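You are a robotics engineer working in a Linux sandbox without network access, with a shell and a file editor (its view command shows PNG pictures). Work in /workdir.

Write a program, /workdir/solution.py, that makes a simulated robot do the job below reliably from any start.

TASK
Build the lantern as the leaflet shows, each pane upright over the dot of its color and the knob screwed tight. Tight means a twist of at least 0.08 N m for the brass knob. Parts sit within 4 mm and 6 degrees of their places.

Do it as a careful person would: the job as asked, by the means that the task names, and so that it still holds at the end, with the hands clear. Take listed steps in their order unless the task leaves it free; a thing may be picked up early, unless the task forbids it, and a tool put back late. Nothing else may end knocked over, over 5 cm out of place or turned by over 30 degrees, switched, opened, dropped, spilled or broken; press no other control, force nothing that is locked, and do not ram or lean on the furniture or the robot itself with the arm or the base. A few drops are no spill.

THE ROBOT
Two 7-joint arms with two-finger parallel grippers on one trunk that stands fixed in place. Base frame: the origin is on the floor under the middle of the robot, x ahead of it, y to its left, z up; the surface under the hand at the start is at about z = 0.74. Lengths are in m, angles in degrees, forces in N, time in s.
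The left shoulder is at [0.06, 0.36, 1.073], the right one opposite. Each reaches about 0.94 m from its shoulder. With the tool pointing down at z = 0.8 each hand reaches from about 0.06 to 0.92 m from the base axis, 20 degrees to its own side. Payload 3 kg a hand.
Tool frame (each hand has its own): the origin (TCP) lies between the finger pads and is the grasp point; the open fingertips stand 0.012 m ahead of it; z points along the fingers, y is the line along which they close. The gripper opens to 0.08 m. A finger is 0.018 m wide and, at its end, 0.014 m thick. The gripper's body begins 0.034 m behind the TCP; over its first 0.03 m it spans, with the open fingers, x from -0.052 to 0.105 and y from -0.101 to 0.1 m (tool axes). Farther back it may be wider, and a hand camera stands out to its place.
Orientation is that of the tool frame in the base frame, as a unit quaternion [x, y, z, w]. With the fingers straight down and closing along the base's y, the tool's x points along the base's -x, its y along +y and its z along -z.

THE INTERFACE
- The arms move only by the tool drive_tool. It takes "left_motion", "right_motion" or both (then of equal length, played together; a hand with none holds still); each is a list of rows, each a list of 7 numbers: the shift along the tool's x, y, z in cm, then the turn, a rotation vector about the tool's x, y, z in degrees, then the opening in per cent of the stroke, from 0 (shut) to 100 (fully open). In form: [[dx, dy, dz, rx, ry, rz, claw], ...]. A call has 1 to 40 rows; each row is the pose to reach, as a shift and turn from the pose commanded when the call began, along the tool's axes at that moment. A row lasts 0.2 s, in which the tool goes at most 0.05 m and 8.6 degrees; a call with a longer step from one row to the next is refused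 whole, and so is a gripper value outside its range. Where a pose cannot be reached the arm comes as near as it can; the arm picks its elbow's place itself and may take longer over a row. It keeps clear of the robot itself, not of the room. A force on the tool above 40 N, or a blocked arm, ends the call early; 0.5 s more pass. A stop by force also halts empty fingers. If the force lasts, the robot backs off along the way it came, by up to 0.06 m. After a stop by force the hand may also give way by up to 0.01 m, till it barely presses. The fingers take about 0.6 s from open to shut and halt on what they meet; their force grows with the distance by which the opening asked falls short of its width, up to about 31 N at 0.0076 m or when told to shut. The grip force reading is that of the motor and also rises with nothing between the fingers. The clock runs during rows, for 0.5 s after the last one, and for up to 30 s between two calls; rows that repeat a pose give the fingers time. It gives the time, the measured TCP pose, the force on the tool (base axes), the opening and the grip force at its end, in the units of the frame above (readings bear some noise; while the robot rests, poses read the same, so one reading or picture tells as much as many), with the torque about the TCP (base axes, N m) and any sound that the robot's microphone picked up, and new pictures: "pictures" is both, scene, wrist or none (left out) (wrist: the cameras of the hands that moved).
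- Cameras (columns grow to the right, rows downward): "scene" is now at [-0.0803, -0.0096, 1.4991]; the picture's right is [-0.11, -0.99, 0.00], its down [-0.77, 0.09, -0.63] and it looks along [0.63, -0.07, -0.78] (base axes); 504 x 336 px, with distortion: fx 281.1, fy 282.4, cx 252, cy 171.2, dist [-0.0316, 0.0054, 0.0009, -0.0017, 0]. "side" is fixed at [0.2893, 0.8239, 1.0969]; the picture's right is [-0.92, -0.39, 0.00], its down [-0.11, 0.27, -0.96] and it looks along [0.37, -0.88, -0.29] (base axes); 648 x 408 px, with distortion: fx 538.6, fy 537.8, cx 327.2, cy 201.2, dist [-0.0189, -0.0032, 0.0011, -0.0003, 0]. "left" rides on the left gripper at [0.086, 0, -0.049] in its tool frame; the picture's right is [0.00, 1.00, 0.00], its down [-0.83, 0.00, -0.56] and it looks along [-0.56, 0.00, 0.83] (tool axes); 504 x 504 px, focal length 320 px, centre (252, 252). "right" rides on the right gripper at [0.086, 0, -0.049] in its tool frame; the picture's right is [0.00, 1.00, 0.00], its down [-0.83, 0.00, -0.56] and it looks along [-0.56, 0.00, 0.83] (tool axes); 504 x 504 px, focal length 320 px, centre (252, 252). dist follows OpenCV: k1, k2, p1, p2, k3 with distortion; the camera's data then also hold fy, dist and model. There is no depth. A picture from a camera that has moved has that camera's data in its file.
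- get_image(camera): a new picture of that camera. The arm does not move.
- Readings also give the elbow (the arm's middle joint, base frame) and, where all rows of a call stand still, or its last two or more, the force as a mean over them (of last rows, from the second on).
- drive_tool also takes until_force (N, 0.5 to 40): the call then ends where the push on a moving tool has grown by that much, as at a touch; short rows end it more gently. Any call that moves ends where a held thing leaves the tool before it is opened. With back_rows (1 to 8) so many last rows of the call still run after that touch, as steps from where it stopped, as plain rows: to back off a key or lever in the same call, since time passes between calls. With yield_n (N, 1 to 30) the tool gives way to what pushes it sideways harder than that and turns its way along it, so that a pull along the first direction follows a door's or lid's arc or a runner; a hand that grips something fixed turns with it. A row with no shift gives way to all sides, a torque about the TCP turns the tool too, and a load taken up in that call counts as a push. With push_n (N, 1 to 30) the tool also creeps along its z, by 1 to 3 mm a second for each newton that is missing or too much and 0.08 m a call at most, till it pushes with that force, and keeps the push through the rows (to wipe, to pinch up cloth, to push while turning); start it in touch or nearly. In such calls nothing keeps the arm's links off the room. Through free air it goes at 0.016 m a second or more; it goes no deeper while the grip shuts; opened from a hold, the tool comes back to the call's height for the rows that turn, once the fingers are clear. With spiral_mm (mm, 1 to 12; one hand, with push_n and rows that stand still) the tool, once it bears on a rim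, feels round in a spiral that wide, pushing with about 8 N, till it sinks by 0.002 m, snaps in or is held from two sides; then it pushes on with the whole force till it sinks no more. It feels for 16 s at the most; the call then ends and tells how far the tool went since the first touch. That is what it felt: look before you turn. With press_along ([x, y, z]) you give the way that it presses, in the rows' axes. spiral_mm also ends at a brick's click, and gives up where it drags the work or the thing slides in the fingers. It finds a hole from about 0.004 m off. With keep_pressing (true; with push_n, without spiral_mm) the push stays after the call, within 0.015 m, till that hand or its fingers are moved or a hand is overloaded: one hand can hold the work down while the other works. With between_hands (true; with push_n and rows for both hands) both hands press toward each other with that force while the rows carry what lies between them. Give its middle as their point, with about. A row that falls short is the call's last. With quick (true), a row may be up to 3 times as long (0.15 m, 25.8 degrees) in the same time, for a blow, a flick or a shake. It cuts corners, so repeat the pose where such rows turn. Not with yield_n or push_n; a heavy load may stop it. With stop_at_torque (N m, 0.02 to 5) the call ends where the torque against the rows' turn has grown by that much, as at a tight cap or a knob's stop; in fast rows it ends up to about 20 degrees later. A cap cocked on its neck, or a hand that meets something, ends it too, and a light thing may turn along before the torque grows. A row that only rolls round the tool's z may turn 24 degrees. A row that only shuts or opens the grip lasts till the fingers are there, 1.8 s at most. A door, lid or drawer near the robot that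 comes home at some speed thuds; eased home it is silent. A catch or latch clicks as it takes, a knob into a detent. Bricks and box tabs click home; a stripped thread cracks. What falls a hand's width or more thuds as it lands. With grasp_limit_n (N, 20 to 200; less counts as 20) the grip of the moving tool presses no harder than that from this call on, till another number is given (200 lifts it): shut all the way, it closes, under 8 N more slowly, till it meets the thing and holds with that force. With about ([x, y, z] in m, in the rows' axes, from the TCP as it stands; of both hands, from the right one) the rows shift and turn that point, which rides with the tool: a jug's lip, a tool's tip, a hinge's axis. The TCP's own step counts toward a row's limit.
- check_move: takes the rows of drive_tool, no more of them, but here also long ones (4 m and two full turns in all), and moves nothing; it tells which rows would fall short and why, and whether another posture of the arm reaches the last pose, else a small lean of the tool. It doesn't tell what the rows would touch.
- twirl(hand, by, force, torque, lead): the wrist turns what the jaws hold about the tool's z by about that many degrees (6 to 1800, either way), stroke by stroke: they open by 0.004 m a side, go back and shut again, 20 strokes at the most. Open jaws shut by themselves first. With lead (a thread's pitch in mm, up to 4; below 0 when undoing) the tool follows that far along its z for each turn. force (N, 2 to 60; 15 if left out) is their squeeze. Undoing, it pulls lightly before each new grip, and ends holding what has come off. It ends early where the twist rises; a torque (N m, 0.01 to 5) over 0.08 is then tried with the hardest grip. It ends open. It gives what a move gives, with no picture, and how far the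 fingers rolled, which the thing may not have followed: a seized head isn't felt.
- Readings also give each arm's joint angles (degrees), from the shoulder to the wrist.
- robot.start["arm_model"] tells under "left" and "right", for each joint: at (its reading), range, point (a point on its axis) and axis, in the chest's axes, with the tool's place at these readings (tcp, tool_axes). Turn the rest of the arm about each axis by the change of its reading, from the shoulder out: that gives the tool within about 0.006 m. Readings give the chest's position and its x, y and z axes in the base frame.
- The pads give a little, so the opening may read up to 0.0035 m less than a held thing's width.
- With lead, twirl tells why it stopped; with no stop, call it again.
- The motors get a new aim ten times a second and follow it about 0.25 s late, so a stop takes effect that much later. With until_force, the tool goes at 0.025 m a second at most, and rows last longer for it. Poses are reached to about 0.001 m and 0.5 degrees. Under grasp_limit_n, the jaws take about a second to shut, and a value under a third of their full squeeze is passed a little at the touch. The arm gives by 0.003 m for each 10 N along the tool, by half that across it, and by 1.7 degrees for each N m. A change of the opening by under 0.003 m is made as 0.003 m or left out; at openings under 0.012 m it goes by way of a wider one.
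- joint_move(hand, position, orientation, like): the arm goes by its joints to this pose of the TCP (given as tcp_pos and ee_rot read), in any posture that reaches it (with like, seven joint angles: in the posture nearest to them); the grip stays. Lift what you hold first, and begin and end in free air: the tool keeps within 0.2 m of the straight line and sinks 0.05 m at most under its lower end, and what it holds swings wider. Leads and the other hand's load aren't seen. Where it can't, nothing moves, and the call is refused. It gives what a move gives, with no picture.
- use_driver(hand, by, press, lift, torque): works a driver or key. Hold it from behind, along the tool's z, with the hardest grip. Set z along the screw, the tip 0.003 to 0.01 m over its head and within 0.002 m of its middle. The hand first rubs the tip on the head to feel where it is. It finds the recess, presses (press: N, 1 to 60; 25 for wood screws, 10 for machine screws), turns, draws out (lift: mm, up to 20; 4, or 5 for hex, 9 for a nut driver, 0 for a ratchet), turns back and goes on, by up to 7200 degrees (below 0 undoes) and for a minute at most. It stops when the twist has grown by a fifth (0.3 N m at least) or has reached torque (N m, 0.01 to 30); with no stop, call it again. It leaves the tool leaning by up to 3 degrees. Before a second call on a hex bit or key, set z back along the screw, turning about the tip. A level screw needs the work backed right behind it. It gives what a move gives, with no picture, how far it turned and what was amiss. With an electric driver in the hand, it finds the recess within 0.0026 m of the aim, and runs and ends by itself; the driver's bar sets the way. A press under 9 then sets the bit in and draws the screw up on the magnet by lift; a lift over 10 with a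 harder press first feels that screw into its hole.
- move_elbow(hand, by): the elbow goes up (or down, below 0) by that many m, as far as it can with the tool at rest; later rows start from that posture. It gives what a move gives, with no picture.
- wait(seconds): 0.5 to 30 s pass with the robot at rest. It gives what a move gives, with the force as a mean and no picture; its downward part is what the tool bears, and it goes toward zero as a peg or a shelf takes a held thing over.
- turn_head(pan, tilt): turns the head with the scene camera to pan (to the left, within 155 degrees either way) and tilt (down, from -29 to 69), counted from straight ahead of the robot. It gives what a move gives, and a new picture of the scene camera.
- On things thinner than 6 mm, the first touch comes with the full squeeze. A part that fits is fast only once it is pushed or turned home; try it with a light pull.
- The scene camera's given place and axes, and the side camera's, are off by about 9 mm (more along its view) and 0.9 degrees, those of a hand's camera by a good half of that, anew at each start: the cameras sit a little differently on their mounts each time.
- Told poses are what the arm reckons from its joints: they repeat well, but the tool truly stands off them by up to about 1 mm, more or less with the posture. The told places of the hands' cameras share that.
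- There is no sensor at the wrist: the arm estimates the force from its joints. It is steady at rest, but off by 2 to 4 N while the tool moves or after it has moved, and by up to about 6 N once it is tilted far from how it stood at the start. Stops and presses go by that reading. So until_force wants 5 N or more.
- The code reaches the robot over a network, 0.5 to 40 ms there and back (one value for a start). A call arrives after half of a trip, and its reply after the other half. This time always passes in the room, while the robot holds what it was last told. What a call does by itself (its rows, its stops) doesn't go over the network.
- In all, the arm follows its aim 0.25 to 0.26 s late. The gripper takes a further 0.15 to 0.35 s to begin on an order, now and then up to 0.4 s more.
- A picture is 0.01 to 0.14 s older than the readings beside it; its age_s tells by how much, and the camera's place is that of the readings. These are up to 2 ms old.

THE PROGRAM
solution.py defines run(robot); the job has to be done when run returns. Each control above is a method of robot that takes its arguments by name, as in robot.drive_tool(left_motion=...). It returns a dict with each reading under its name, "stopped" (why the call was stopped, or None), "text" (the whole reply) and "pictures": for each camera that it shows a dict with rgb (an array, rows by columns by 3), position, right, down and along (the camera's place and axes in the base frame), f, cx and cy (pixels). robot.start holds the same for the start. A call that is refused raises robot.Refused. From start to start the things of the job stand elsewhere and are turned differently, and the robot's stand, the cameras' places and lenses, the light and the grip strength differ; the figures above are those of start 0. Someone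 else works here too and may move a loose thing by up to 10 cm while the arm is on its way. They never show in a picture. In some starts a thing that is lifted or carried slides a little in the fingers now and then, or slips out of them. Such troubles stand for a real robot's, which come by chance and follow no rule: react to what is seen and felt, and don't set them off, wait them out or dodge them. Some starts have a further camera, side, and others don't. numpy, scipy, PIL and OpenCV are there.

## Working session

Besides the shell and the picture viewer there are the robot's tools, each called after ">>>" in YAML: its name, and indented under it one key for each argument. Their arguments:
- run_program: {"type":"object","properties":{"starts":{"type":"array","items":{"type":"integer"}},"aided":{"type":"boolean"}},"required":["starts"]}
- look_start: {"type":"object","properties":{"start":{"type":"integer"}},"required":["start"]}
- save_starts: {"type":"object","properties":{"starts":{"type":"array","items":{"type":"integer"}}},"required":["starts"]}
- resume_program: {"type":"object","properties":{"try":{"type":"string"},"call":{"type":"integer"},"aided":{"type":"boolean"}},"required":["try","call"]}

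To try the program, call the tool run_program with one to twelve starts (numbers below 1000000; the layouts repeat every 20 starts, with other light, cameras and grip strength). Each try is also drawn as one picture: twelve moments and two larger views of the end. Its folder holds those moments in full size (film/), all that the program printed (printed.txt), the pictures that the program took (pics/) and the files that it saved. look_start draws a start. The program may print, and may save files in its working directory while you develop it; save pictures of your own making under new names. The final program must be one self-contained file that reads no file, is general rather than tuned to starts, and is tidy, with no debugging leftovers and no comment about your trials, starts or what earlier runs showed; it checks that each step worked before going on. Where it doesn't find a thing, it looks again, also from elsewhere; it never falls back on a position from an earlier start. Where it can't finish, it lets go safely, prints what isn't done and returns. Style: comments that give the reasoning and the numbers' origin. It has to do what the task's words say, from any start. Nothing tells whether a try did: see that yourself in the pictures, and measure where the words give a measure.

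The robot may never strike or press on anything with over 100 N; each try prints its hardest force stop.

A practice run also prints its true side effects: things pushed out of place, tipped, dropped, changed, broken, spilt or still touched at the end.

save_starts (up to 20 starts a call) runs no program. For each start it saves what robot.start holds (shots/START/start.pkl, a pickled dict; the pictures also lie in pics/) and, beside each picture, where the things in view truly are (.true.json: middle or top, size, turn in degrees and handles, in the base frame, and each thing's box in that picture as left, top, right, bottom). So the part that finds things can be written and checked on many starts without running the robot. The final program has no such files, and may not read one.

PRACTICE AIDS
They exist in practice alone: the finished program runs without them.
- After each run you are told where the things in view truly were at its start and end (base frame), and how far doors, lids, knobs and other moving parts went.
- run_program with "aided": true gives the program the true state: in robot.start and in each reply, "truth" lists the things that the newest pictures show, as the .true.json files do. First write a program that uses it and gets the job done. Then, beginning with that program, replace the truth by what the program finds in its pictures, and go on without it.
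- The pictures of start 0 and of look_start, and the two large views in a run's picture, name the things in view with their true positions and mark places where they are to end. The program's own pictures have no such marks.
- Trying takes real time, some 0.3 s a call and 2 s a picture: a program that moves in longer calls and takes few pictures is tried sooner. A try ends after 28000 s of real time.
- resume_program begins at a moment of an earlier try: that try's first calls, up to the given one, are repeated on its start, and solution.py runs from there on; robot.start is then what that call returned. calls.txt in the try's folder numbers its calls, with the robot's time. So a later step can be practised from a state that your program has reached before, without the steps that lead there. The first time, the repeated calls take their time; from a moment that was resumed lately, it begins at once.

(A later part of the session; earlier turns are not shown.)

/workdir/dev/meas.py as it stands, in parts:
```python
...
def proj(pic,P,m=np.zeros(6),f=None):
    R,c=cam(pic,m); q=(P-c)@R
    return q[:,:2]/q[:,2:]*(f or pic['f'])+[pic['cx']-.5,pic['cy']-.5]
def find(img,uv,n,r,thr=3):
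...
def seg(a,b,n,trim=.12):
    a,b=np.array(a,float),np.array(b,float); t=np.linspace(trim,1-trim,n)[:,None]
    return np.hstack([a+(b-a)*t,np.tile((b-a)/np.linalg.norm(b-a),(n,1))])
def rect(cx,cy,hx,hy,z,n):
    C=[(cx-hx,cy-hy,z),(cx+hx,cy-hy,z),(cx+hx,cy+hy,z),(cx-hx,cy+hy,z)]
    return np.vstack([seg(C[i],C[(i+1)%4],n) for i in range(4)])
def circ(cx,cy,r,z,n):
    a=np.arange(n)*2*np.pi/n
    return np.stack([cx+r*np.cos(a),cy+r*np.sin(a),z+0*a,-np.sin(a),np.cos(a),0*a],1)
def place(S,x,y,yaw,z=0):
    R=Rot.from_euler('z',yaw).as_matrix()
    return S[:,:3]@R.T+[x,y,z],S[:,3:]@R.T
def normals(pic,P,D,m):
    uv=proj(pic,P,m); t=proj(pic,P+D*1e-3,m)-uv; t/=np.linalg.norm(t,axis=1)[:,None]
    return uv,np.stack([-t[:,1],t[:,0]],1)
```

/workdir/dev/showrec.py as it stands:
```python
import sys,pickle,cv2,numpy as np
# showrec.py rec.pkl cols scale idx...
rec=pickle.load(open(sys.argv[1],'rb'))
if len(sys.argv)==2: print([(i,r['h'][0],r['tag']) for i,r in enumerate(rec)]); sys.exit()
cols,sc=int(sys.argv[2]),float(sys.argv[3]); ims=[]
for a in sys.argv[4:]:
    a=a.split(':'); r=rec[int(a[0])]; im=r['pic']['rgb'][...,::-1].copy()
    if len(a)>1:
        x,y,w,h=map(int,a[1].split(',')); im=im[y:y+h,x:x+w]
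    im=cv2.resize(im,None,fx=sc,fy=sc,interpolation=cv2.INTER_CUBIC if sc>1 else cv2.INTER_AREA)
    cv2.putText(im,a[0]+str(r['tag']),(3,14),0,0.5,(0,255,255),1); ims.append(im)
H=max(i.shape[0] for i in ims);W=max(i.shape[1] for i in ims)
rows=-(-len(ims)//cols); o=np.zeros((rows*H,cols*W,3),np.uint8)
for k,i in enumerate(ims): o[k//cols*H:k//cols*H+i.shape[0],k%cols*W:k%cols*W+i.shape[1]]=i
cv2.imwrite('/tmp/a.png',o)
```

>>> run_program:
  starts: [1,2,3,5,7,10,13,17]
  aided: true

```text
start 1: the program ran to its end; ended at 58 s after 49 calls; force stops 0; side effects: lantern roof is still touched; picture: runs/006_start1/film.png
truly, at the start (base frame, m): lantern base middle [0.633, 0.012, 0.752], turned -179.0 degrees; brass cup middle [0.467, 0.077, 0.75], turned 97.0 degrees; battery tea light middle [0.456, -0.269, 0.763], turned -160.0 degrees; grooved post middle [0.686, 0.297, 0.807], turned -81.0 degrees; grooved post middle [0.694, 0.248, 0.807], turned -171.0 degrees; grooved post middle [0.702, 0.198, 0.807], turned -81.0 degrees; grooved post middle [0.709, 0.149, 0.807], turned -171.0 degrees; red heart pane middle [0.572, -0.154, 0.794], turned -106.0 degrees; yellow star pane middle [0.495, -0.132, 0.794], turned -106.0 degrees; green fir pane middle [0.611, -0.165, 0.794], turned -106.0 degrees; blue flower pane middle [0.534, -0.143, 0.794], turned -106.0 degrees; top frame middle [0.544, 0.387, 0.749], turned -64.0 degrees; copper roof middle [0.563, -0.415, 0.771], turned 148.0 degrees; brass knob middle [0.74, -0.222, 0.755], turned 60.0 degrees; post block middle [0.698, 0.223, 0.75], turned -81.0 degrees; pane block middle [0.553, -0.148, 0.749], turned -106.0 degrees
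truly, at the end (base frame, m): lantern base middle [0.633, 0.012, 0.752], turned -179.0 degrees; brass cup middle [0.467, 0.077, 0.75], turned 97.0 degrees; battery tea light middle [0.456, -0.269, 0.763], turned -160.0 degrees; grooved post middle [0.686, 0.297, 0.807], turned -81.0 degrees; grooved post middle [0.694, 0.248, 0.807], turned -171.0 degrees; grooved post middle [0.702, 0.198, 0.807], turned -81.0 degrees; grooved post middle [0.709, 0.149, 0.807], turned -171.0 degrees; red heart pane middle [0.572, -0.154, 0.794], turned -106.0 degrees; yellow star pane middle [0.495, -0.132, 0.794], turned -106.0 degrees; green fir pane middle [0.611, -0.165, 0.794], turned -106.0 degrees; blue flower pane middle [0.534, -0.143, 0.794], turned -106.0 degrees; top frame middle [0.544, 0.387, 0.749], turned -64.0 degrees; copper roof middle [0.5, -0.134, 1.024], turned 180.0 degrees; brass knob middle [0.74, -0.222, 0.755], turned 60.0 degrees; pane block middle [0.553, -0.148, 0.749], turned -106.0 degrees
None
right grip 0 0.0297 19.8 None

start 2: the program ran to its end; ended at 34 s after 28 calls; force stops 0; side effects: none; picture: runs/006_start2/film.png
truly, at the start (base frame, m): lantern base middle [0.457, -0.008, 0.752], turned 41.0 degrees; brass cup middle [0.292, 0.056, 0.75], turned -4.0 degrees; battery tea light middle [0.3, -0.025, 0.763], turned -176.0 degrees; grooved post middle [0.518, 0.341, 0.807], turned -91.0 degrees; grooved post middle [0.517, 0.291, 0.807], turned 179.0 degrees; grooved post middle [0.516, 0.241, 0.807], turned -91.0 degrees; grooved post middle [0.515, 0.191, 0.807], turned 179.0 degrees; red heart pane middle [0.508, -0.314, 0.794], turned -119.0 degrees; yellow star pane middle [0.438, -0.275, 0.794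], turned -119.0 degrees; green fir pane middle [0.543, -0.333, 0.794], turned -119.0 degrees; blue flower pane middle [0.473, -0.295, 0.794], turned -119.0 degrees; top frame middle [0.354, 0.339, 0.749], turned -136.0 degrees; copper roof middle [0.415, -0.541, 0.771], turned 47.0 degrees; brass knob middle [0.303, -0.168, 0.755], turned -156.0 degrees; pane block middle [0.491, -0.304, 0.749], turned -119.0 degrees; post block middle [0.517, 0.266, 0.75], turned -91.0 degrees
truly, at the end (base frame, m): lantern base middle [0.457, -0.008, 0.752], turned 41.0 degrees; brass cup middle [0.292, 0.056, 0.75], turned -4.0 degrees; battery tea light middle [0.3, -0.025, 0.763], turned -176.0 degrees; grooved post middle [0.518, 0.341, 0.807], turned -91.0 degrees; grooved post middle [0.517, 0.291, 0.807], turned 179.0 degrees; grooved post middle [0.516, 0.241, 0.807], turned -91.0 degrees; grooved post middle [0.515, 0.191, 0.807], turned 179.0 degrees; red heart pane middle [0.508, -0.314, 0.794], turned -119.0 degrees; yellow star pane middle [0.438, -0.275, 0.794], turned -119.0 degrees; green fir pane middle [0.543, -0.333, 0.794], turned -119.0 degrees; blue flower pane middle [0.473, -0.295, 0.794], turned -119.0 degrees; top frame middle [0.354, 0.339, 0.749], turned -136.0 degrees; copper roof middle [0.415, -0.541, 0.771], turned 47.0 degrees; brass knob middle [0.303, -0.168, 0.755], turned -156.0 degrees; pane block middle [0.491, -0.304, 0.749], turned -119.0 degrees; post block middle [0.517, 0.266, 0.75], turned -91.0 degrees
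{'name': 'leaflet', 'centre': [0.763, 0.066, 0.873], 'size': [0.42, 0.193, 0.265], 'yaw': -85.0, 'tilt': 0, 'foot_top_z': [0.74, 1.005]}

start 3: the program ran to its end; ended at 35 s after 28 calls; force stops 0; side effects: none; picture: runs/006_start3/film.png
truly, at the start (base frame, m): lantern base middle [0.563, 0.065, 0.752], turned -27.0 degrees; brass cup middle [0.432, 0.263, 0.75], turned -53.0 degrees; battery tea light middle [0.419, 0.114, 0.763], turned -11.0 degrees; grooved post middle [0.623, 0.426, 0.807], turned -63.0 degrees; grooved post middle [0.646, 0.381, 0.807], turned -153.0 degrees; grooved post middle [0.669, 0.337, 0.807], turned -63.0 degrees; grooved post middle [0.692, 0.292, 0.807], turned -153.0 degrees; red heart pane middle [0.647, -0.117, 0.794], turned -101.0 degrees; yellow star pane middle [0.569, -0.103, 0.794], turned -101.0 degrees; green fir pane middle [0.687, -0.125, 0.794], turned -101.0 degrees; blue flower pane middle [0.608, -0.11, 0.794], turned -101.0 degrees; top frame middle [0.469, 0.448, 0.749], turned -15.0 degrees; copper roof middle [0.651, -0.338, 0.771], turned 60.0 degrees; brass knob middle [0.478, -0.377, 0.755], turned -165.0 degrees; pane block middle [0.628, -0.114, 0.749], turned -101.0 degrees; post block middle [0.658, 0.359, 0.75], turned -63.0 degrees
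truly, at the end (base frame, m): lantern base middle [0.563, 0.065, 0.752], turned -27.0 degrees; brass cup middle [0.432, 0.263, 0.75], turned -53.0 degrees; battery tea light middle [0.419, 0.114, 0.763], turned -11.0 degrees; grooved post middle [0.623, 0.426, 0.807], turned -63.0 degrees; grooved post middle [0.646, 0.381, 0.807], turned -153.0 degrees; grooved post middle [0.669, 0.337, 0.807], turned -63.0 degrees; grooved post middle [0.692, 0.292, 0.807], turned -153.0 degrees; red heart pane middle [0.647, -0.117, 0.794], turned -101.0 degrees; yellow star pane middle [0.569, -0.103, 0.794], turned -101.0 degrees; green fir pane middle [0.687, -0.125, 0.794], turned -101.0 degrees; blue flower pane middle [0.608, -0.11, 0.794], turned -101.0 degrees; top frame middle [0.469, 0.448, 0.749], turned -15.0 degrees; copper roof middle [0.651, -0.338, 0.771], turned 60.0 degrees; brass knob middle [0.478, -0.377, 0.755], turned -165.0 degrees; post block middle [0.658, 0.359, 0.75], turned -63.0 degrees
None

start 5: the program ran to its end; ended at 34 s after 28 calls; force stops 0; side effects: none; picture: runs/006_start5/film.png
truly, at the start (base frame, m): lantern base middle [0.655, -0.131, 0.752], turned -72.0 degrees; brass cup middle [0.641, 0.059, 0.75], turned 152.0 degrees; battery tea light middle [0.46, -0.028, 0.763], turned 149.0 degrees; grooved post middle [0.709, 0.335, 0.807], turned -93.0 degrees; grooved post middle [0.707, 0.285, 0.807], turned 177.0 degrees; grooved post middle [0.704, 0.236, 0.807], turned -93.0 degrees; grooved post middle [0.701, 0.186, 0.807], turned 177.0 degrees; red heart pane middle [0.678, -0.319, 0.794], turned -63.0 degrees; yellow star pane middle [0.607, -0.355, 0.794], turned -63.0 degrees; green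 fir pane middle [0.714, -0.301, 0.794], turned -63.0 degrees; blue flower pane middle [0.643, -0.337, 0.794], turned -63.0 degrees; top frame middle [0.44, 0.286, 0.749], turned -102.0 degrees; copper roof middle [0.457, -0.289, 0.771], turned -57.0 degrees; brass knob middle [0.478, -0.454, 0.755], turned 173.0 degrees; post block middle [0.705, 0.261, 0.75], turned -93.0 degrees; pane block middle [0.66, -0.328, 0.749], turned -63.0 degrees
truly, at the end (base frame, m): lantern base middle [0.655, -0.131, 0.752], turned -72.0 degrees; brass cup middle [0.641, 0.059, 0.75], turned 152.0 degrees; battery tea light middle [0.46, -0.028, 0.763], turned 149.0 degrees; grooved post middle [0.709, 0.335, 0.807], turned -93.0 degrees; grooved post middle [0.707, 0.285, 0.807], turned 177.0 degrees; grooved post middle [0.704, 0.236, 0.807], turned -93.0 degrees; grooved post middle [0.701, 0.186, 0.807], turned 177.0 degrees; red heart pane middle [0.678, -0.319, 0.794], turned -63.0 degrees; yellow star pane middle [0.607, -0.355, 0.794], turned -63.0 degrees; green fir pane middle [0.714, -0.301, 0.794], turned -63.0 degrees; blue flower pane middle [0.643, -0.337, 0.794], turned -63.0 degrees; top frame middle [0.44, 0.286, 0.749], turned -102.0 degrees; copper roof middle [0.457, -0.289, 0.771], turned -57.0 degrees; brass knob middle [0.478, -0.454, 0.755], turned 173.0 degrees
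left go [ 0.64  -0.201  0.94 ] err mm [-0.3 70.3 -1.2] deg [ 0.14 -0.18  0.21] None t 23.4 F [-0.2, -0.3, -1.3] w 0.0801
None

start 7: the program ran to its end; ended at 36 s after 28 calls; force stops 0; side effects: none; picture: runs/006_start7/film.png
truly, at the start (base frame, m): lantern base middle [0.667, -0.109, 0.752], turned -5.0 degrees; brass cup middle [0.462, -0.082, 0.75], turned -144.0 degrees; battery tea light middle [0.434, -0.19, 0.763], turned -9.0 degrees; grooved post middle [0.764, 0.196, 0.807], turned -115.0 degrees; grooved post middle [0.744, 0.151, 0.807], turned 155.0 degrees; grooved post middle [0.723, 0.106, 0.807], turned -115.0 degrees; grooved post middle [0.702, 0.06, 0.807], turned 155.0 degrees; red heart pane middle [0.712, -0.38, 0.794], turned -87.0 degrees; yellow star pane middle [0.632, -0.383, 0.794], turned -87.0 degrees; green fir pane middle [0.752, -0.378, 0.794], turned -87.0 degrees; blue flower pane middle [0.672, -0.382, 0.794], turned -87.0 degrees; top frame middle [0.478, 0.212, 0.749], turned -93.0 degrees; copper roof middle [0.477, -0.534, 0.771], turned -35.0 degrees; brass knob middle [0.428, -0.367, 0.755], turned 11.0 degrees; post block middle [0.733, 0.128, 0.75], turned -115.0 degrees; pane block middle [0.692, -0.381, 0.749], turned -87.0 degrees
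truly, at the end (base frame, m): lantern base middle [0.667, -0.109, 0.752], turned -5.0 degrees; brass cup middle [0.462, -0.082, 0.75], turned -144.0 degrees; battery tea light middle [0.434, -0.19, 0.763], turned -9.0 degrees; grooved post middle [0.764, 0.196, 0.807], turned -115.0 degrees; grooved post middle [0.744, 0.151, 0.807], turned 155.0 degrees; grooved post middle [0.723, 0.106, 0.807], turned -115.0 degrees; grooved post middle [0.702, 0.06, 0.807], turned 155.0 degrees; red heart pane middle [0.712, -0.38, 0.794], turned -87.0 degrees; yellow star pane middle [0.632, -0.383, 0.794], turned -87.0 degrees; green fir pane middle [0.752, -0.378, 0.794], turned -87.0 degrees; blue flower pane middle [0.672, -0.382, 0.794], turned -87.0 degrees; top frame middle [0.478, 0.212, 0.749], turned -93.0 degrees; copper roof middle [0.477, -0.534, 0.771], turned -35.0 degrees; brass knob middle [0.428, -0.367, 0.755], turned 11.0 degrees
left go [ 0.652 -0.179  0.94 ] err mm [-0.1 64.7 -0.4] deg [-0.34 -0.07  0.04] None t 24.6 F [0.9, 0.5, -1.3] w 0.08
None

start 10: the program ran to its end; ended at 38 s after 28 calls; force stops 0; side effects: none; picture: runs/006_start10/film.png
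truly, at the start (base frame, m): lantern base middle [0.677, -0.016, 0.752], turned -91.0 degrees; brass cup middle [0.483, 0.01, 0.75], turned 103.0 degrees; battery tea light middle [0.54, -0.096, 0.763], turned -96.0 degrees; grooved post middle [0.695, 0.246, 0.807], turned -89.0 degrees; grooved post middle [0.696, 0.196, 0.807], turned -179.0 degrees; grooved post middle [0.697, 0.146, 0.807], turned -89.0 degrees; grooved post middle [0.699, 0.096, 0.807], turned -179.0 degrees; red heart pane middle [0.658, -0.275, 0.794], turned -125.0 degrees; yellow star pane middle [0.593, -0.229, 0.794], turned -125.0 degrees; green fir pane middle [0.691, -0.298, 0.794], turned -125.0 degrees; blue flower pane middle [0.626, -0.252, 0.794], turned -125.0 degrees; top frame middle [0.531, 0.201, 0.749], turned -96.0 degrees; copper roof middle [0.664, -0.504, 0.771], turned 45.0 degrees; brass knob middle [0.433, -0.276, 0.755], turned 107.0 degrees; post block middle [0.697, 0.171, 0.75], turned -89.0 degrees; pane block middle [0.642, -0.264, 0.749], turned -125.0 degrees
truly, at the end (base frame, m): lantern base middle [0.677, -0.016, 0.752], turned -91.0 degrees; brass cup middle [0.483, 0.01, 0.75], turned 103.0 degrees; battery tea light middle [0.54, -0.096, 0.763], turned -96.0 degrees; grooved post middle [0.695, 0.246, 0.807], turned -89.0 degrees; grooved post middle [0.696, 0.196, 0.807], turned -179.0 degrees; grooved post middle [0.697, 0.146, 0.807], turned -89.0 degrees; grooved post middle [0.699, 0.096, 0.807], turned -179.0 degrees; red heart pane middle [0.658, -0.275, 0.794], turned -125.0 degrees; yellow star pane middle [0.593, -0.229, 0.794], turned -125.0 degrees; green fir pane middle [0.691, -0.298, 0.794], turned -125.0 degrees; blue flower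 pane middle [0.626, -0.252, 0.794], turned -125.0 degrees; top frame middle [0.531, 0.201, 0.749], turned -96.0 degrees; copper roof middle [0.664, -0.504, 0.771], turned 45.0 degrees; brass knob middle [0.433, -0.276, 0.755], turned 107.0 degrees
None

start 13: the program ran to its end; ended at 34 s after 28 calls; force stops 0; side effects: none; picture: runs/006_start13/film.png
truly, at the start (base frame, m): lantern base middle [0.688, -0.024, 0.752], turned 1.0 degrees; brass cup middle [0.7, 0.108, 0.75], turned 12.0 degrees; battery tea light middle [0.468, -0.454, 0.763], turned 94.0 degrees; grooved post middle [0.751, 0.351, 0.807], turned -120.0 degrees; grooved post middle [0.726, 0.307, 0.807], turned 150.0 degrees; grooved post middle [0.701, 0.264, 0.807], turned -120.0 degrees; grooved post middle [0.676, 0.221, 0.807], turned 150.0 degrees; red heart pane middle [0.705, -0.218, 0.794], turned -88.0 degrees; yellow star pane middle [0.625, -0.22, 0.794], turned -88.0 degrees; green fir pane middle [0.745, -0.217, 0.794], turned -88.0 degrees; blue flower pane middle [0.665, -0.219, 0.794], turned -88.0 degrees; top frame middle [0.519, 0.313, 0.749], turned 131.0 degrees; copper roof middle [0.597, -0.411, 0.771], turned 125.0 degrees; brass knob middle [0.527, -0.027, 0.755], turned -152.0 degrees; post block middle [0.713, 0.286, 0.75], turned -120.0 degrees; pane block middle [0.685, -0.219, 0.749], turned -88.0 degrees
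truly, at the end (base frame, m): lantern base middle [0.688, -0.024, 0.752], turned 1.0 degrees; brass cup middle [0.7, 0.108, 0.75], turned 12.0 degrees; battery tea light middle [0.468, -0.454, 0.763], turned 94.0 degrees; grooved post middle [0.751, 0.351, 0.807], turned -120.0 degrees; grooved post middle [0.726, 0.307, 0.807], turned 150.0 degrees; grooved post middle [0.701, 0.264, 0.807], turned -120.0 degrees; grooved post middle [0.676, 0.221, 0.807], turned 150.0 degrees; red heart pane middle [0.705, -0.218, 0.794], turned -88.0 degrees; yellow star pane middle [0.625, -0.22, 0.794], turned -88.0 degrees; green fir pane middle [0.745, -0.217, 0.794], turned -88.0 degrees; blue flower pane middle [0.665, -0.219, 0.794], turned -88.0 degrees; top frame middle [0.519, 0.313, 0.749], turned 131.0 degrees; copper roof middle [0.597, -0.411, 0.771], turned 125.0 degrees; brass knob middle [0.527, -0.027, 0.755], turned -152.0 degrees
left go [ 0.673 -0.094  0.94 ] err mm [-1.2 10.7  0. ] deg [-0.13 -0.05 -0.1 ] None t 23.4 F [-0.5, 0.2, -2.4] w 0.08
None

start 17: the program ran to its end; ended at 36 s after 28 calls; force stops 0; side effects: none; picture: runs/006_start17/film.png
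truly, at the start (base frame, m): lantern base middle [0.645, 0.057, 0.752], turned -104.0 degrees; brass cup middle [0.469, 0.122, 0.75], turned -125.0 degrees; battery tea light middle [0.414, 0.201, 0.763], turned 56.0 degrees; grooved post middle [0.666, 0.37, 0.807], turned -77.0 degrees; grooved post middle [0.677, 0.322, 0.807], turned -167.0 degrees; grooved post middle [0.688, 0.273, 0.807], turned -77.0 degrees; grooved post middle [0.699, 0.224, 0.807], turned -167.0 degrees; red heart pane middle [0.545, -0.176, 0.794], turned -121.0 degrees; yellow star pane middle [0.477, -0.136, 0.794], turned -121.0 degrees; green fir pane middle [0.58, -0.197, 0.794], turned -121.0 degrees; blue flower pane middle [0.511, -0.156, 0.794], turned -121.0 degrees; top frame middle [0.501, 0.326, 0.749], turned 106.0 degrees; copper roof middle [0.687, -0.354, 0.771], turned 68.0 degrees; brass knob middle [0.509, -0.037, 0.755], turned -20.0 degrees; post block middle [0.682, 0.297, 0.75], turned -77.0 degrees; pane block middle [0.528, -0.166, 0.749], turned -121.0 degrees
truly, at the end (base frame, m): lantern base middle [0.645, 0.057, 0.752], turned -104.0 degrees; brass cup middle [0.469, 0.122, 0.75], turned -125.0 degrees; battery tea light middle [0.414, 0.201, 0.763], turned 56.0 degrees; grooved post middle [0.666, 0.37, 0.807], turned -77.0 degrees; grooved post middle [0.677, 0.322, 0.807], turned -167.0 degrees; grooved post middle [0.688, 0.273, 0.807], turned -77.0 degrees; grooved post middle [0.699, 0.224, 0.807], turned -167.0 degrees; red heart pane middle [0.545, -0.176, 0.794], turned -121.0 degrees; yellow star pane middle [0.477, -0.136, 0.794], turned -121.0 degrees; green fir pane middle [0.58, -0.197, 0.794], turned -121.0 degrees; blue flower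 pane middle [0.511, -0.156, 0.794], turned -121.0 degrees; top frame middle [0.501, 0.326, 0.749], turned 106.0 degrees; copper roof middle [0.687, -0.354, 0.771], turned 68.0 degrees; brass knob middle [0.509, -0.037, 0.755], turned -20.0 degrees
{'name': 'leaflet', 'centre': [0.879, 0.057, 0.873], 'size': [0.42, 0.193, 0.265], 'yaw': -85.0, 'tilt': 0, 'foot_top_z': [0.74, 1.005]}
```

```bash
cd /workdir; python3 dev/showrec.py runs/006_start1/rec.pkl 4 0.8 0 1 2 7 12 13 14 15 17 18 19 5
```

```text
(no output)
```

View /tmp/a.png

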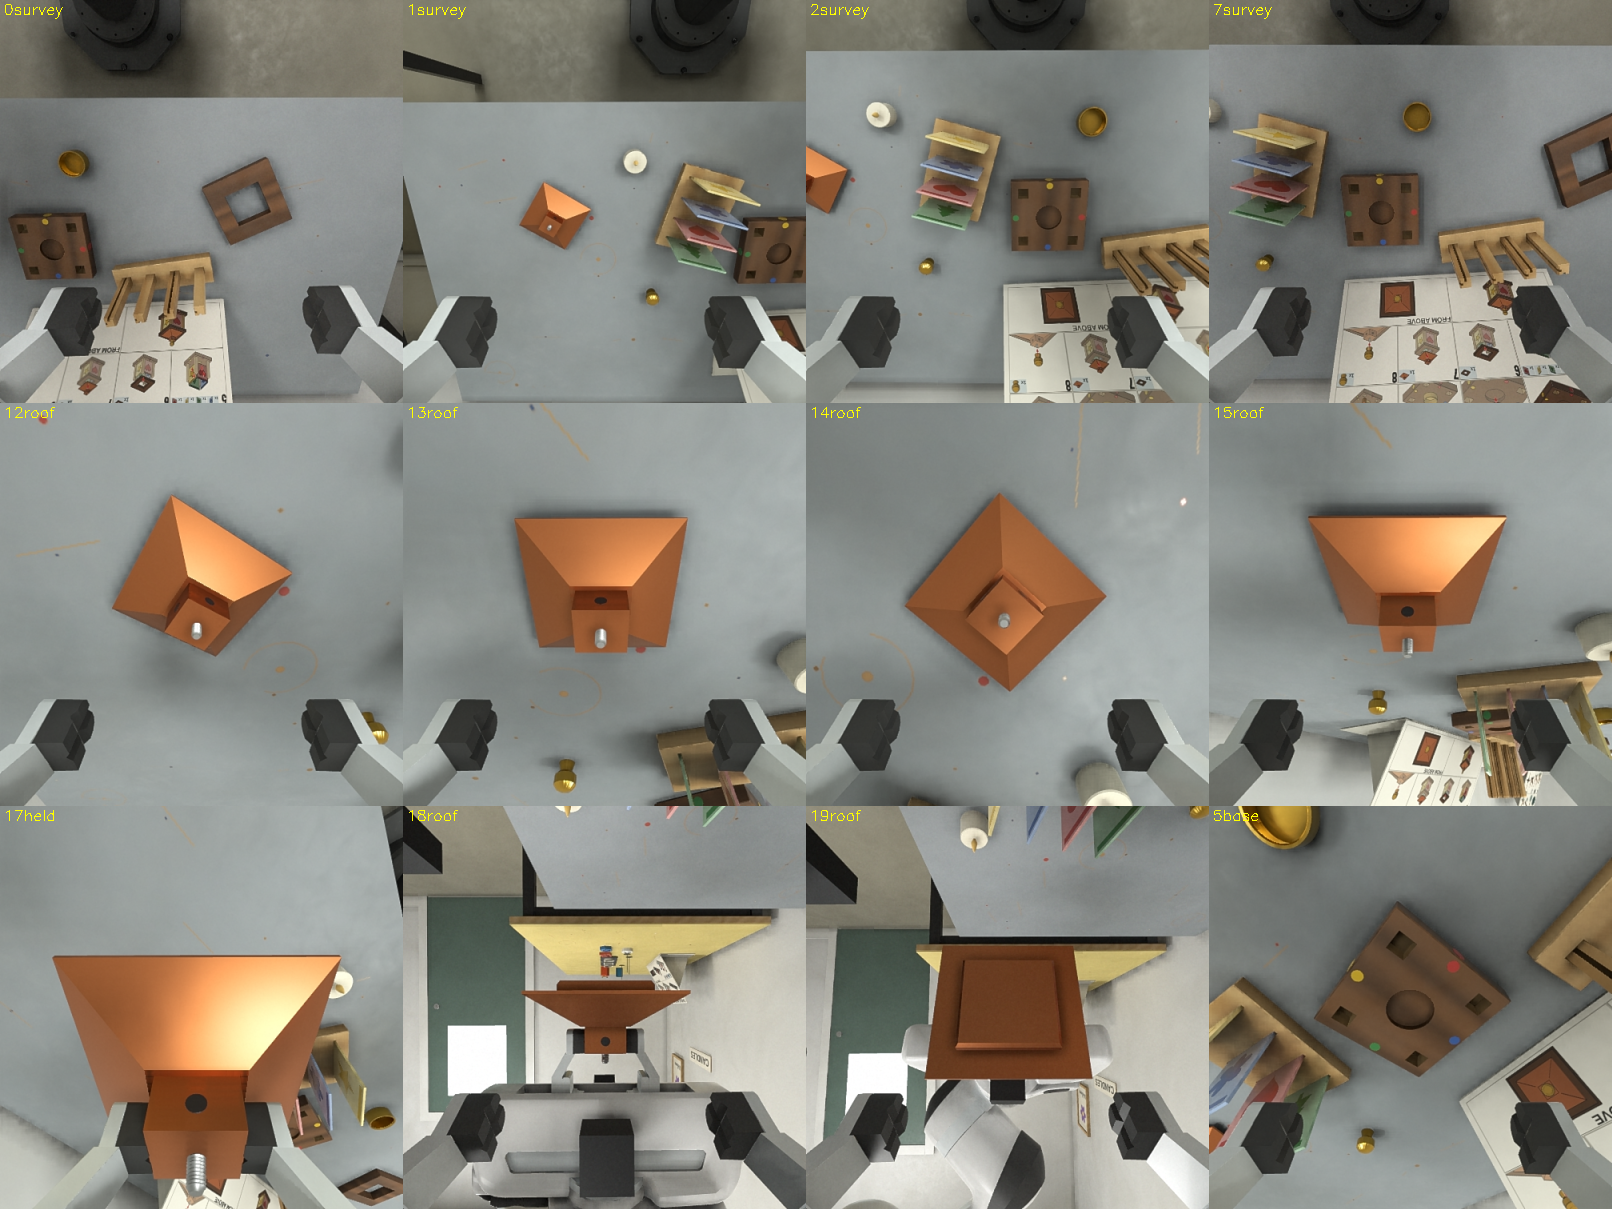

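```bash
cd /workdir; cat >> dev/meas.py <<'E'
def basemodel():
    H,p,s,r,dp,dr=np.array([68,46.3,9.2,23.4,60,5.5])/1000
    return np.vstack([rect(0,0,H,H,0,30)]+[rect(a*p,b*p,s,s,0,6) for a in(-1,1) for b in(-1,1)]+[circ(0,0,r,0,40)]+[circ(a*dp,b*dp,dr,0,12) for a,b in((1,0),(0,1),(-1,0),(0,-1))])
def fitany(pics,fn,x,rads=(8,5,3,2,2),prior=None,thr=2,show=None):
    """fn(x,k)->P,D,mount"""
    x=np.array(x,float); x0=x.copy()
    for rad in rads:
        obs=[]
        for k,p in enumerate(pics):
            img=cv2.GaussianBlur(p['rgb'].astype('f4'),(0,0),.6 if rad<5 else 1.2)
            P,D,m=fn(x,k); uv,n=normals(p,P,D,m); d,ok,c=find(img,uv,n,rad,thr); obs.append((uv+n*d[:,None],n,ok))
        def res(y):
            r=[]
            for k,(p,(o,n,ok)) in enumerate(zip(pics,obs)):
                P,D,m=fn(y,k); r.append((((proj(p,P,m)-o)*n).sum(1))[ok])
            if prior is not None: r.append((y-x0)/prior)
            return np.concatenate(r)
        x=least_squares(res,x,loss='cauchy',f_scale=rad/5,x_scale='jac').x
    print('   med res %.2f'%np.median(abs(res(x))))
    if show is not None:
        for k,p in enumerate(pics):
            P,D,m=fn(x,k); uv=proj(p,P,m); c=np.clip(uv.mean(0),0,503).astype(int); w=int(min(250,np.abs(uv-c).max()+12))
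            x0_,y0_=max(0,c[0]-w),max(0,c[1]-w); im=p['rgb'][y0_:c[1]+w,x0_:c[0]+w,::-1]; s=380/max(im.shape)
            im=cv2.resize(im,None,fx=s,fy=s,interpolation=cv2.INTER_CUBIC); o=np.zeros((382,382,3),np.uint8); o[:im.shape[0],:im.shape[1]]=im
            for u in (uv-[x0_,y0_]+.5)*s-.5: cv2.circle(o,tuple(int(round(v)) for v in u),1,(0,255,0),-1)
            show.append(o)
    return x
def mount(pics,b):
    S=basemodel()
    x=fitany(pics,lambda y,k:(*place(S,*y[:3],.764),y[3:]),[b[0],b[1],np.radians(b[2]),0,0,0,0,0,0],(14,10,6,4,2.5,2))
    return x[3:]
def sheet(ims,cols=4):
    ims=ims+[ims[0]*0]*(-len(ims)%cols)
    cv2.imwrite('/tmp/a.png',np.vstack([np.hstack(ims[i:i+cols]) for i in range(0,len(ims),cols)]))
def loadpic(f):
    import json
    p=json.load(open(f+'.json')); p['rgb']=cv2.imread(f+'.png')[...,::-1].copy(); return p
E
cat > /tmp/c.py <<'E'
import sys; sys.path.insert(0,'dev')
from meas import *
show=[]
rec=pickle.load(open('runs/006_start1/rec.pkl','rb'))
M={h:mount([r['pic'] for r in rec if r['h']==h and r['tag']=='base'],(.633,.012,-179)) for h in('left','right')}
for h in M: print(h,M[h][:3]*1000,np.degrees(M[h][3:]))
def roof(y,k):
    h1,z1,h2,z2,h3,z3=y[3:]/1000
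    S=[rect(0,0,h1,h1,z1,12),rect(0,0,h2,h2,z2,5),rect(0,0,h3,h3,z3,6)]+[seg((a*h1,b*h1,z1),(a*h2,b*h2,z2),8) for a in(-1,1) for b in(-1,1)]
    return (*place(np.vstack(S),*y[:3],.74),M['right'])
print('roof',fitany([rec[i]['pic'] for i in (12,13,14,15)],roof,[.563,-.415,np.radians(148),50,9,16,33,15,52],(5,4,3,2,2),show=show))
# start 0
r4=pickle.load(open('runs/004_start0/rec.pkl','rb'))
P2='runs/002_start0/pics/'
M0={h:mount([r['pic'] for r in r4 if r['h']==h and r['tag']=='base']+([loadpic(P2+'020_right')] if h=='right' else [loadpic(P2+'000_left')]),(.643,.018,-61.6)) for h in('left','right')}
for h in M0: print(h,M0[h][:3]*1000,np.degrees(M0[h][3:]))
pickle.dump((M,M0),open('/tmp/M.pkl','wb'))
f=lambda y,k:(*place(np.vstack([rect(0,0,y[3]/1e3,y[3]/1e3,.018,20),rect(0,0,y[4]/1e3,y[4]/1e3,.018,20)]),*y[:3],.74),M0['left'])
print('frame',fitany([loadpic(P2+'040_left')],f,[.442,.209,np.radians(10),64,33],(4,3,2),show=show))
f=lambda y,k:(*place(np.vstack([circ(0,0,y[2]/1e3,.02,30),circ(0,0,y[3]/1e3,.02,30)]),*y[:2],0,.74),M0['right'])
print('cup',fitany([loadpic(P2+'023_right')],f,[.412,-.093,23,20.5],(2,2,2),show=show))
f=lambda y,k:(*place(circ(0,0,y[2]/1e3,y[3]/1e3,40),*y[:2],0,.74),M0['right'])
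print('light',fitany([loadpic(P2+n) for n in('020_right','023_right')],f,[.493,.027,19,28],(6,4,2,2),show=show))
sheet(show)
E
python3 /tmp/c.py
```

```text
   med res 0.54
   med res 0.36
left [-4.385 -5.107  1.542] [-1.084  1.255  0.061]
right [ 2.952 -0.157  0.602] [ 0.874 -0.576  0.576]
   med res 0.20
roof [ 0.564 -0.415  2.57  50.318 10.654 18.126 33.043 15.14  53.108]
   med res 0.34
   med res 0.28
left [ 3.031  2.892 -2.974] [-0.315 -0.151  0.341]
right [-0.068 -4.276 -5.163] [ 0.239  0.143 -0.149]
   med res 0.15
frame [ 0.443  0.208  0.169 64.096 33.145]
   med res 0.06
cup [ 0.411 -0.093 23.252 21.118]
   med res 0.19
light [ 0.492  0.027 19.092 27.042]
```

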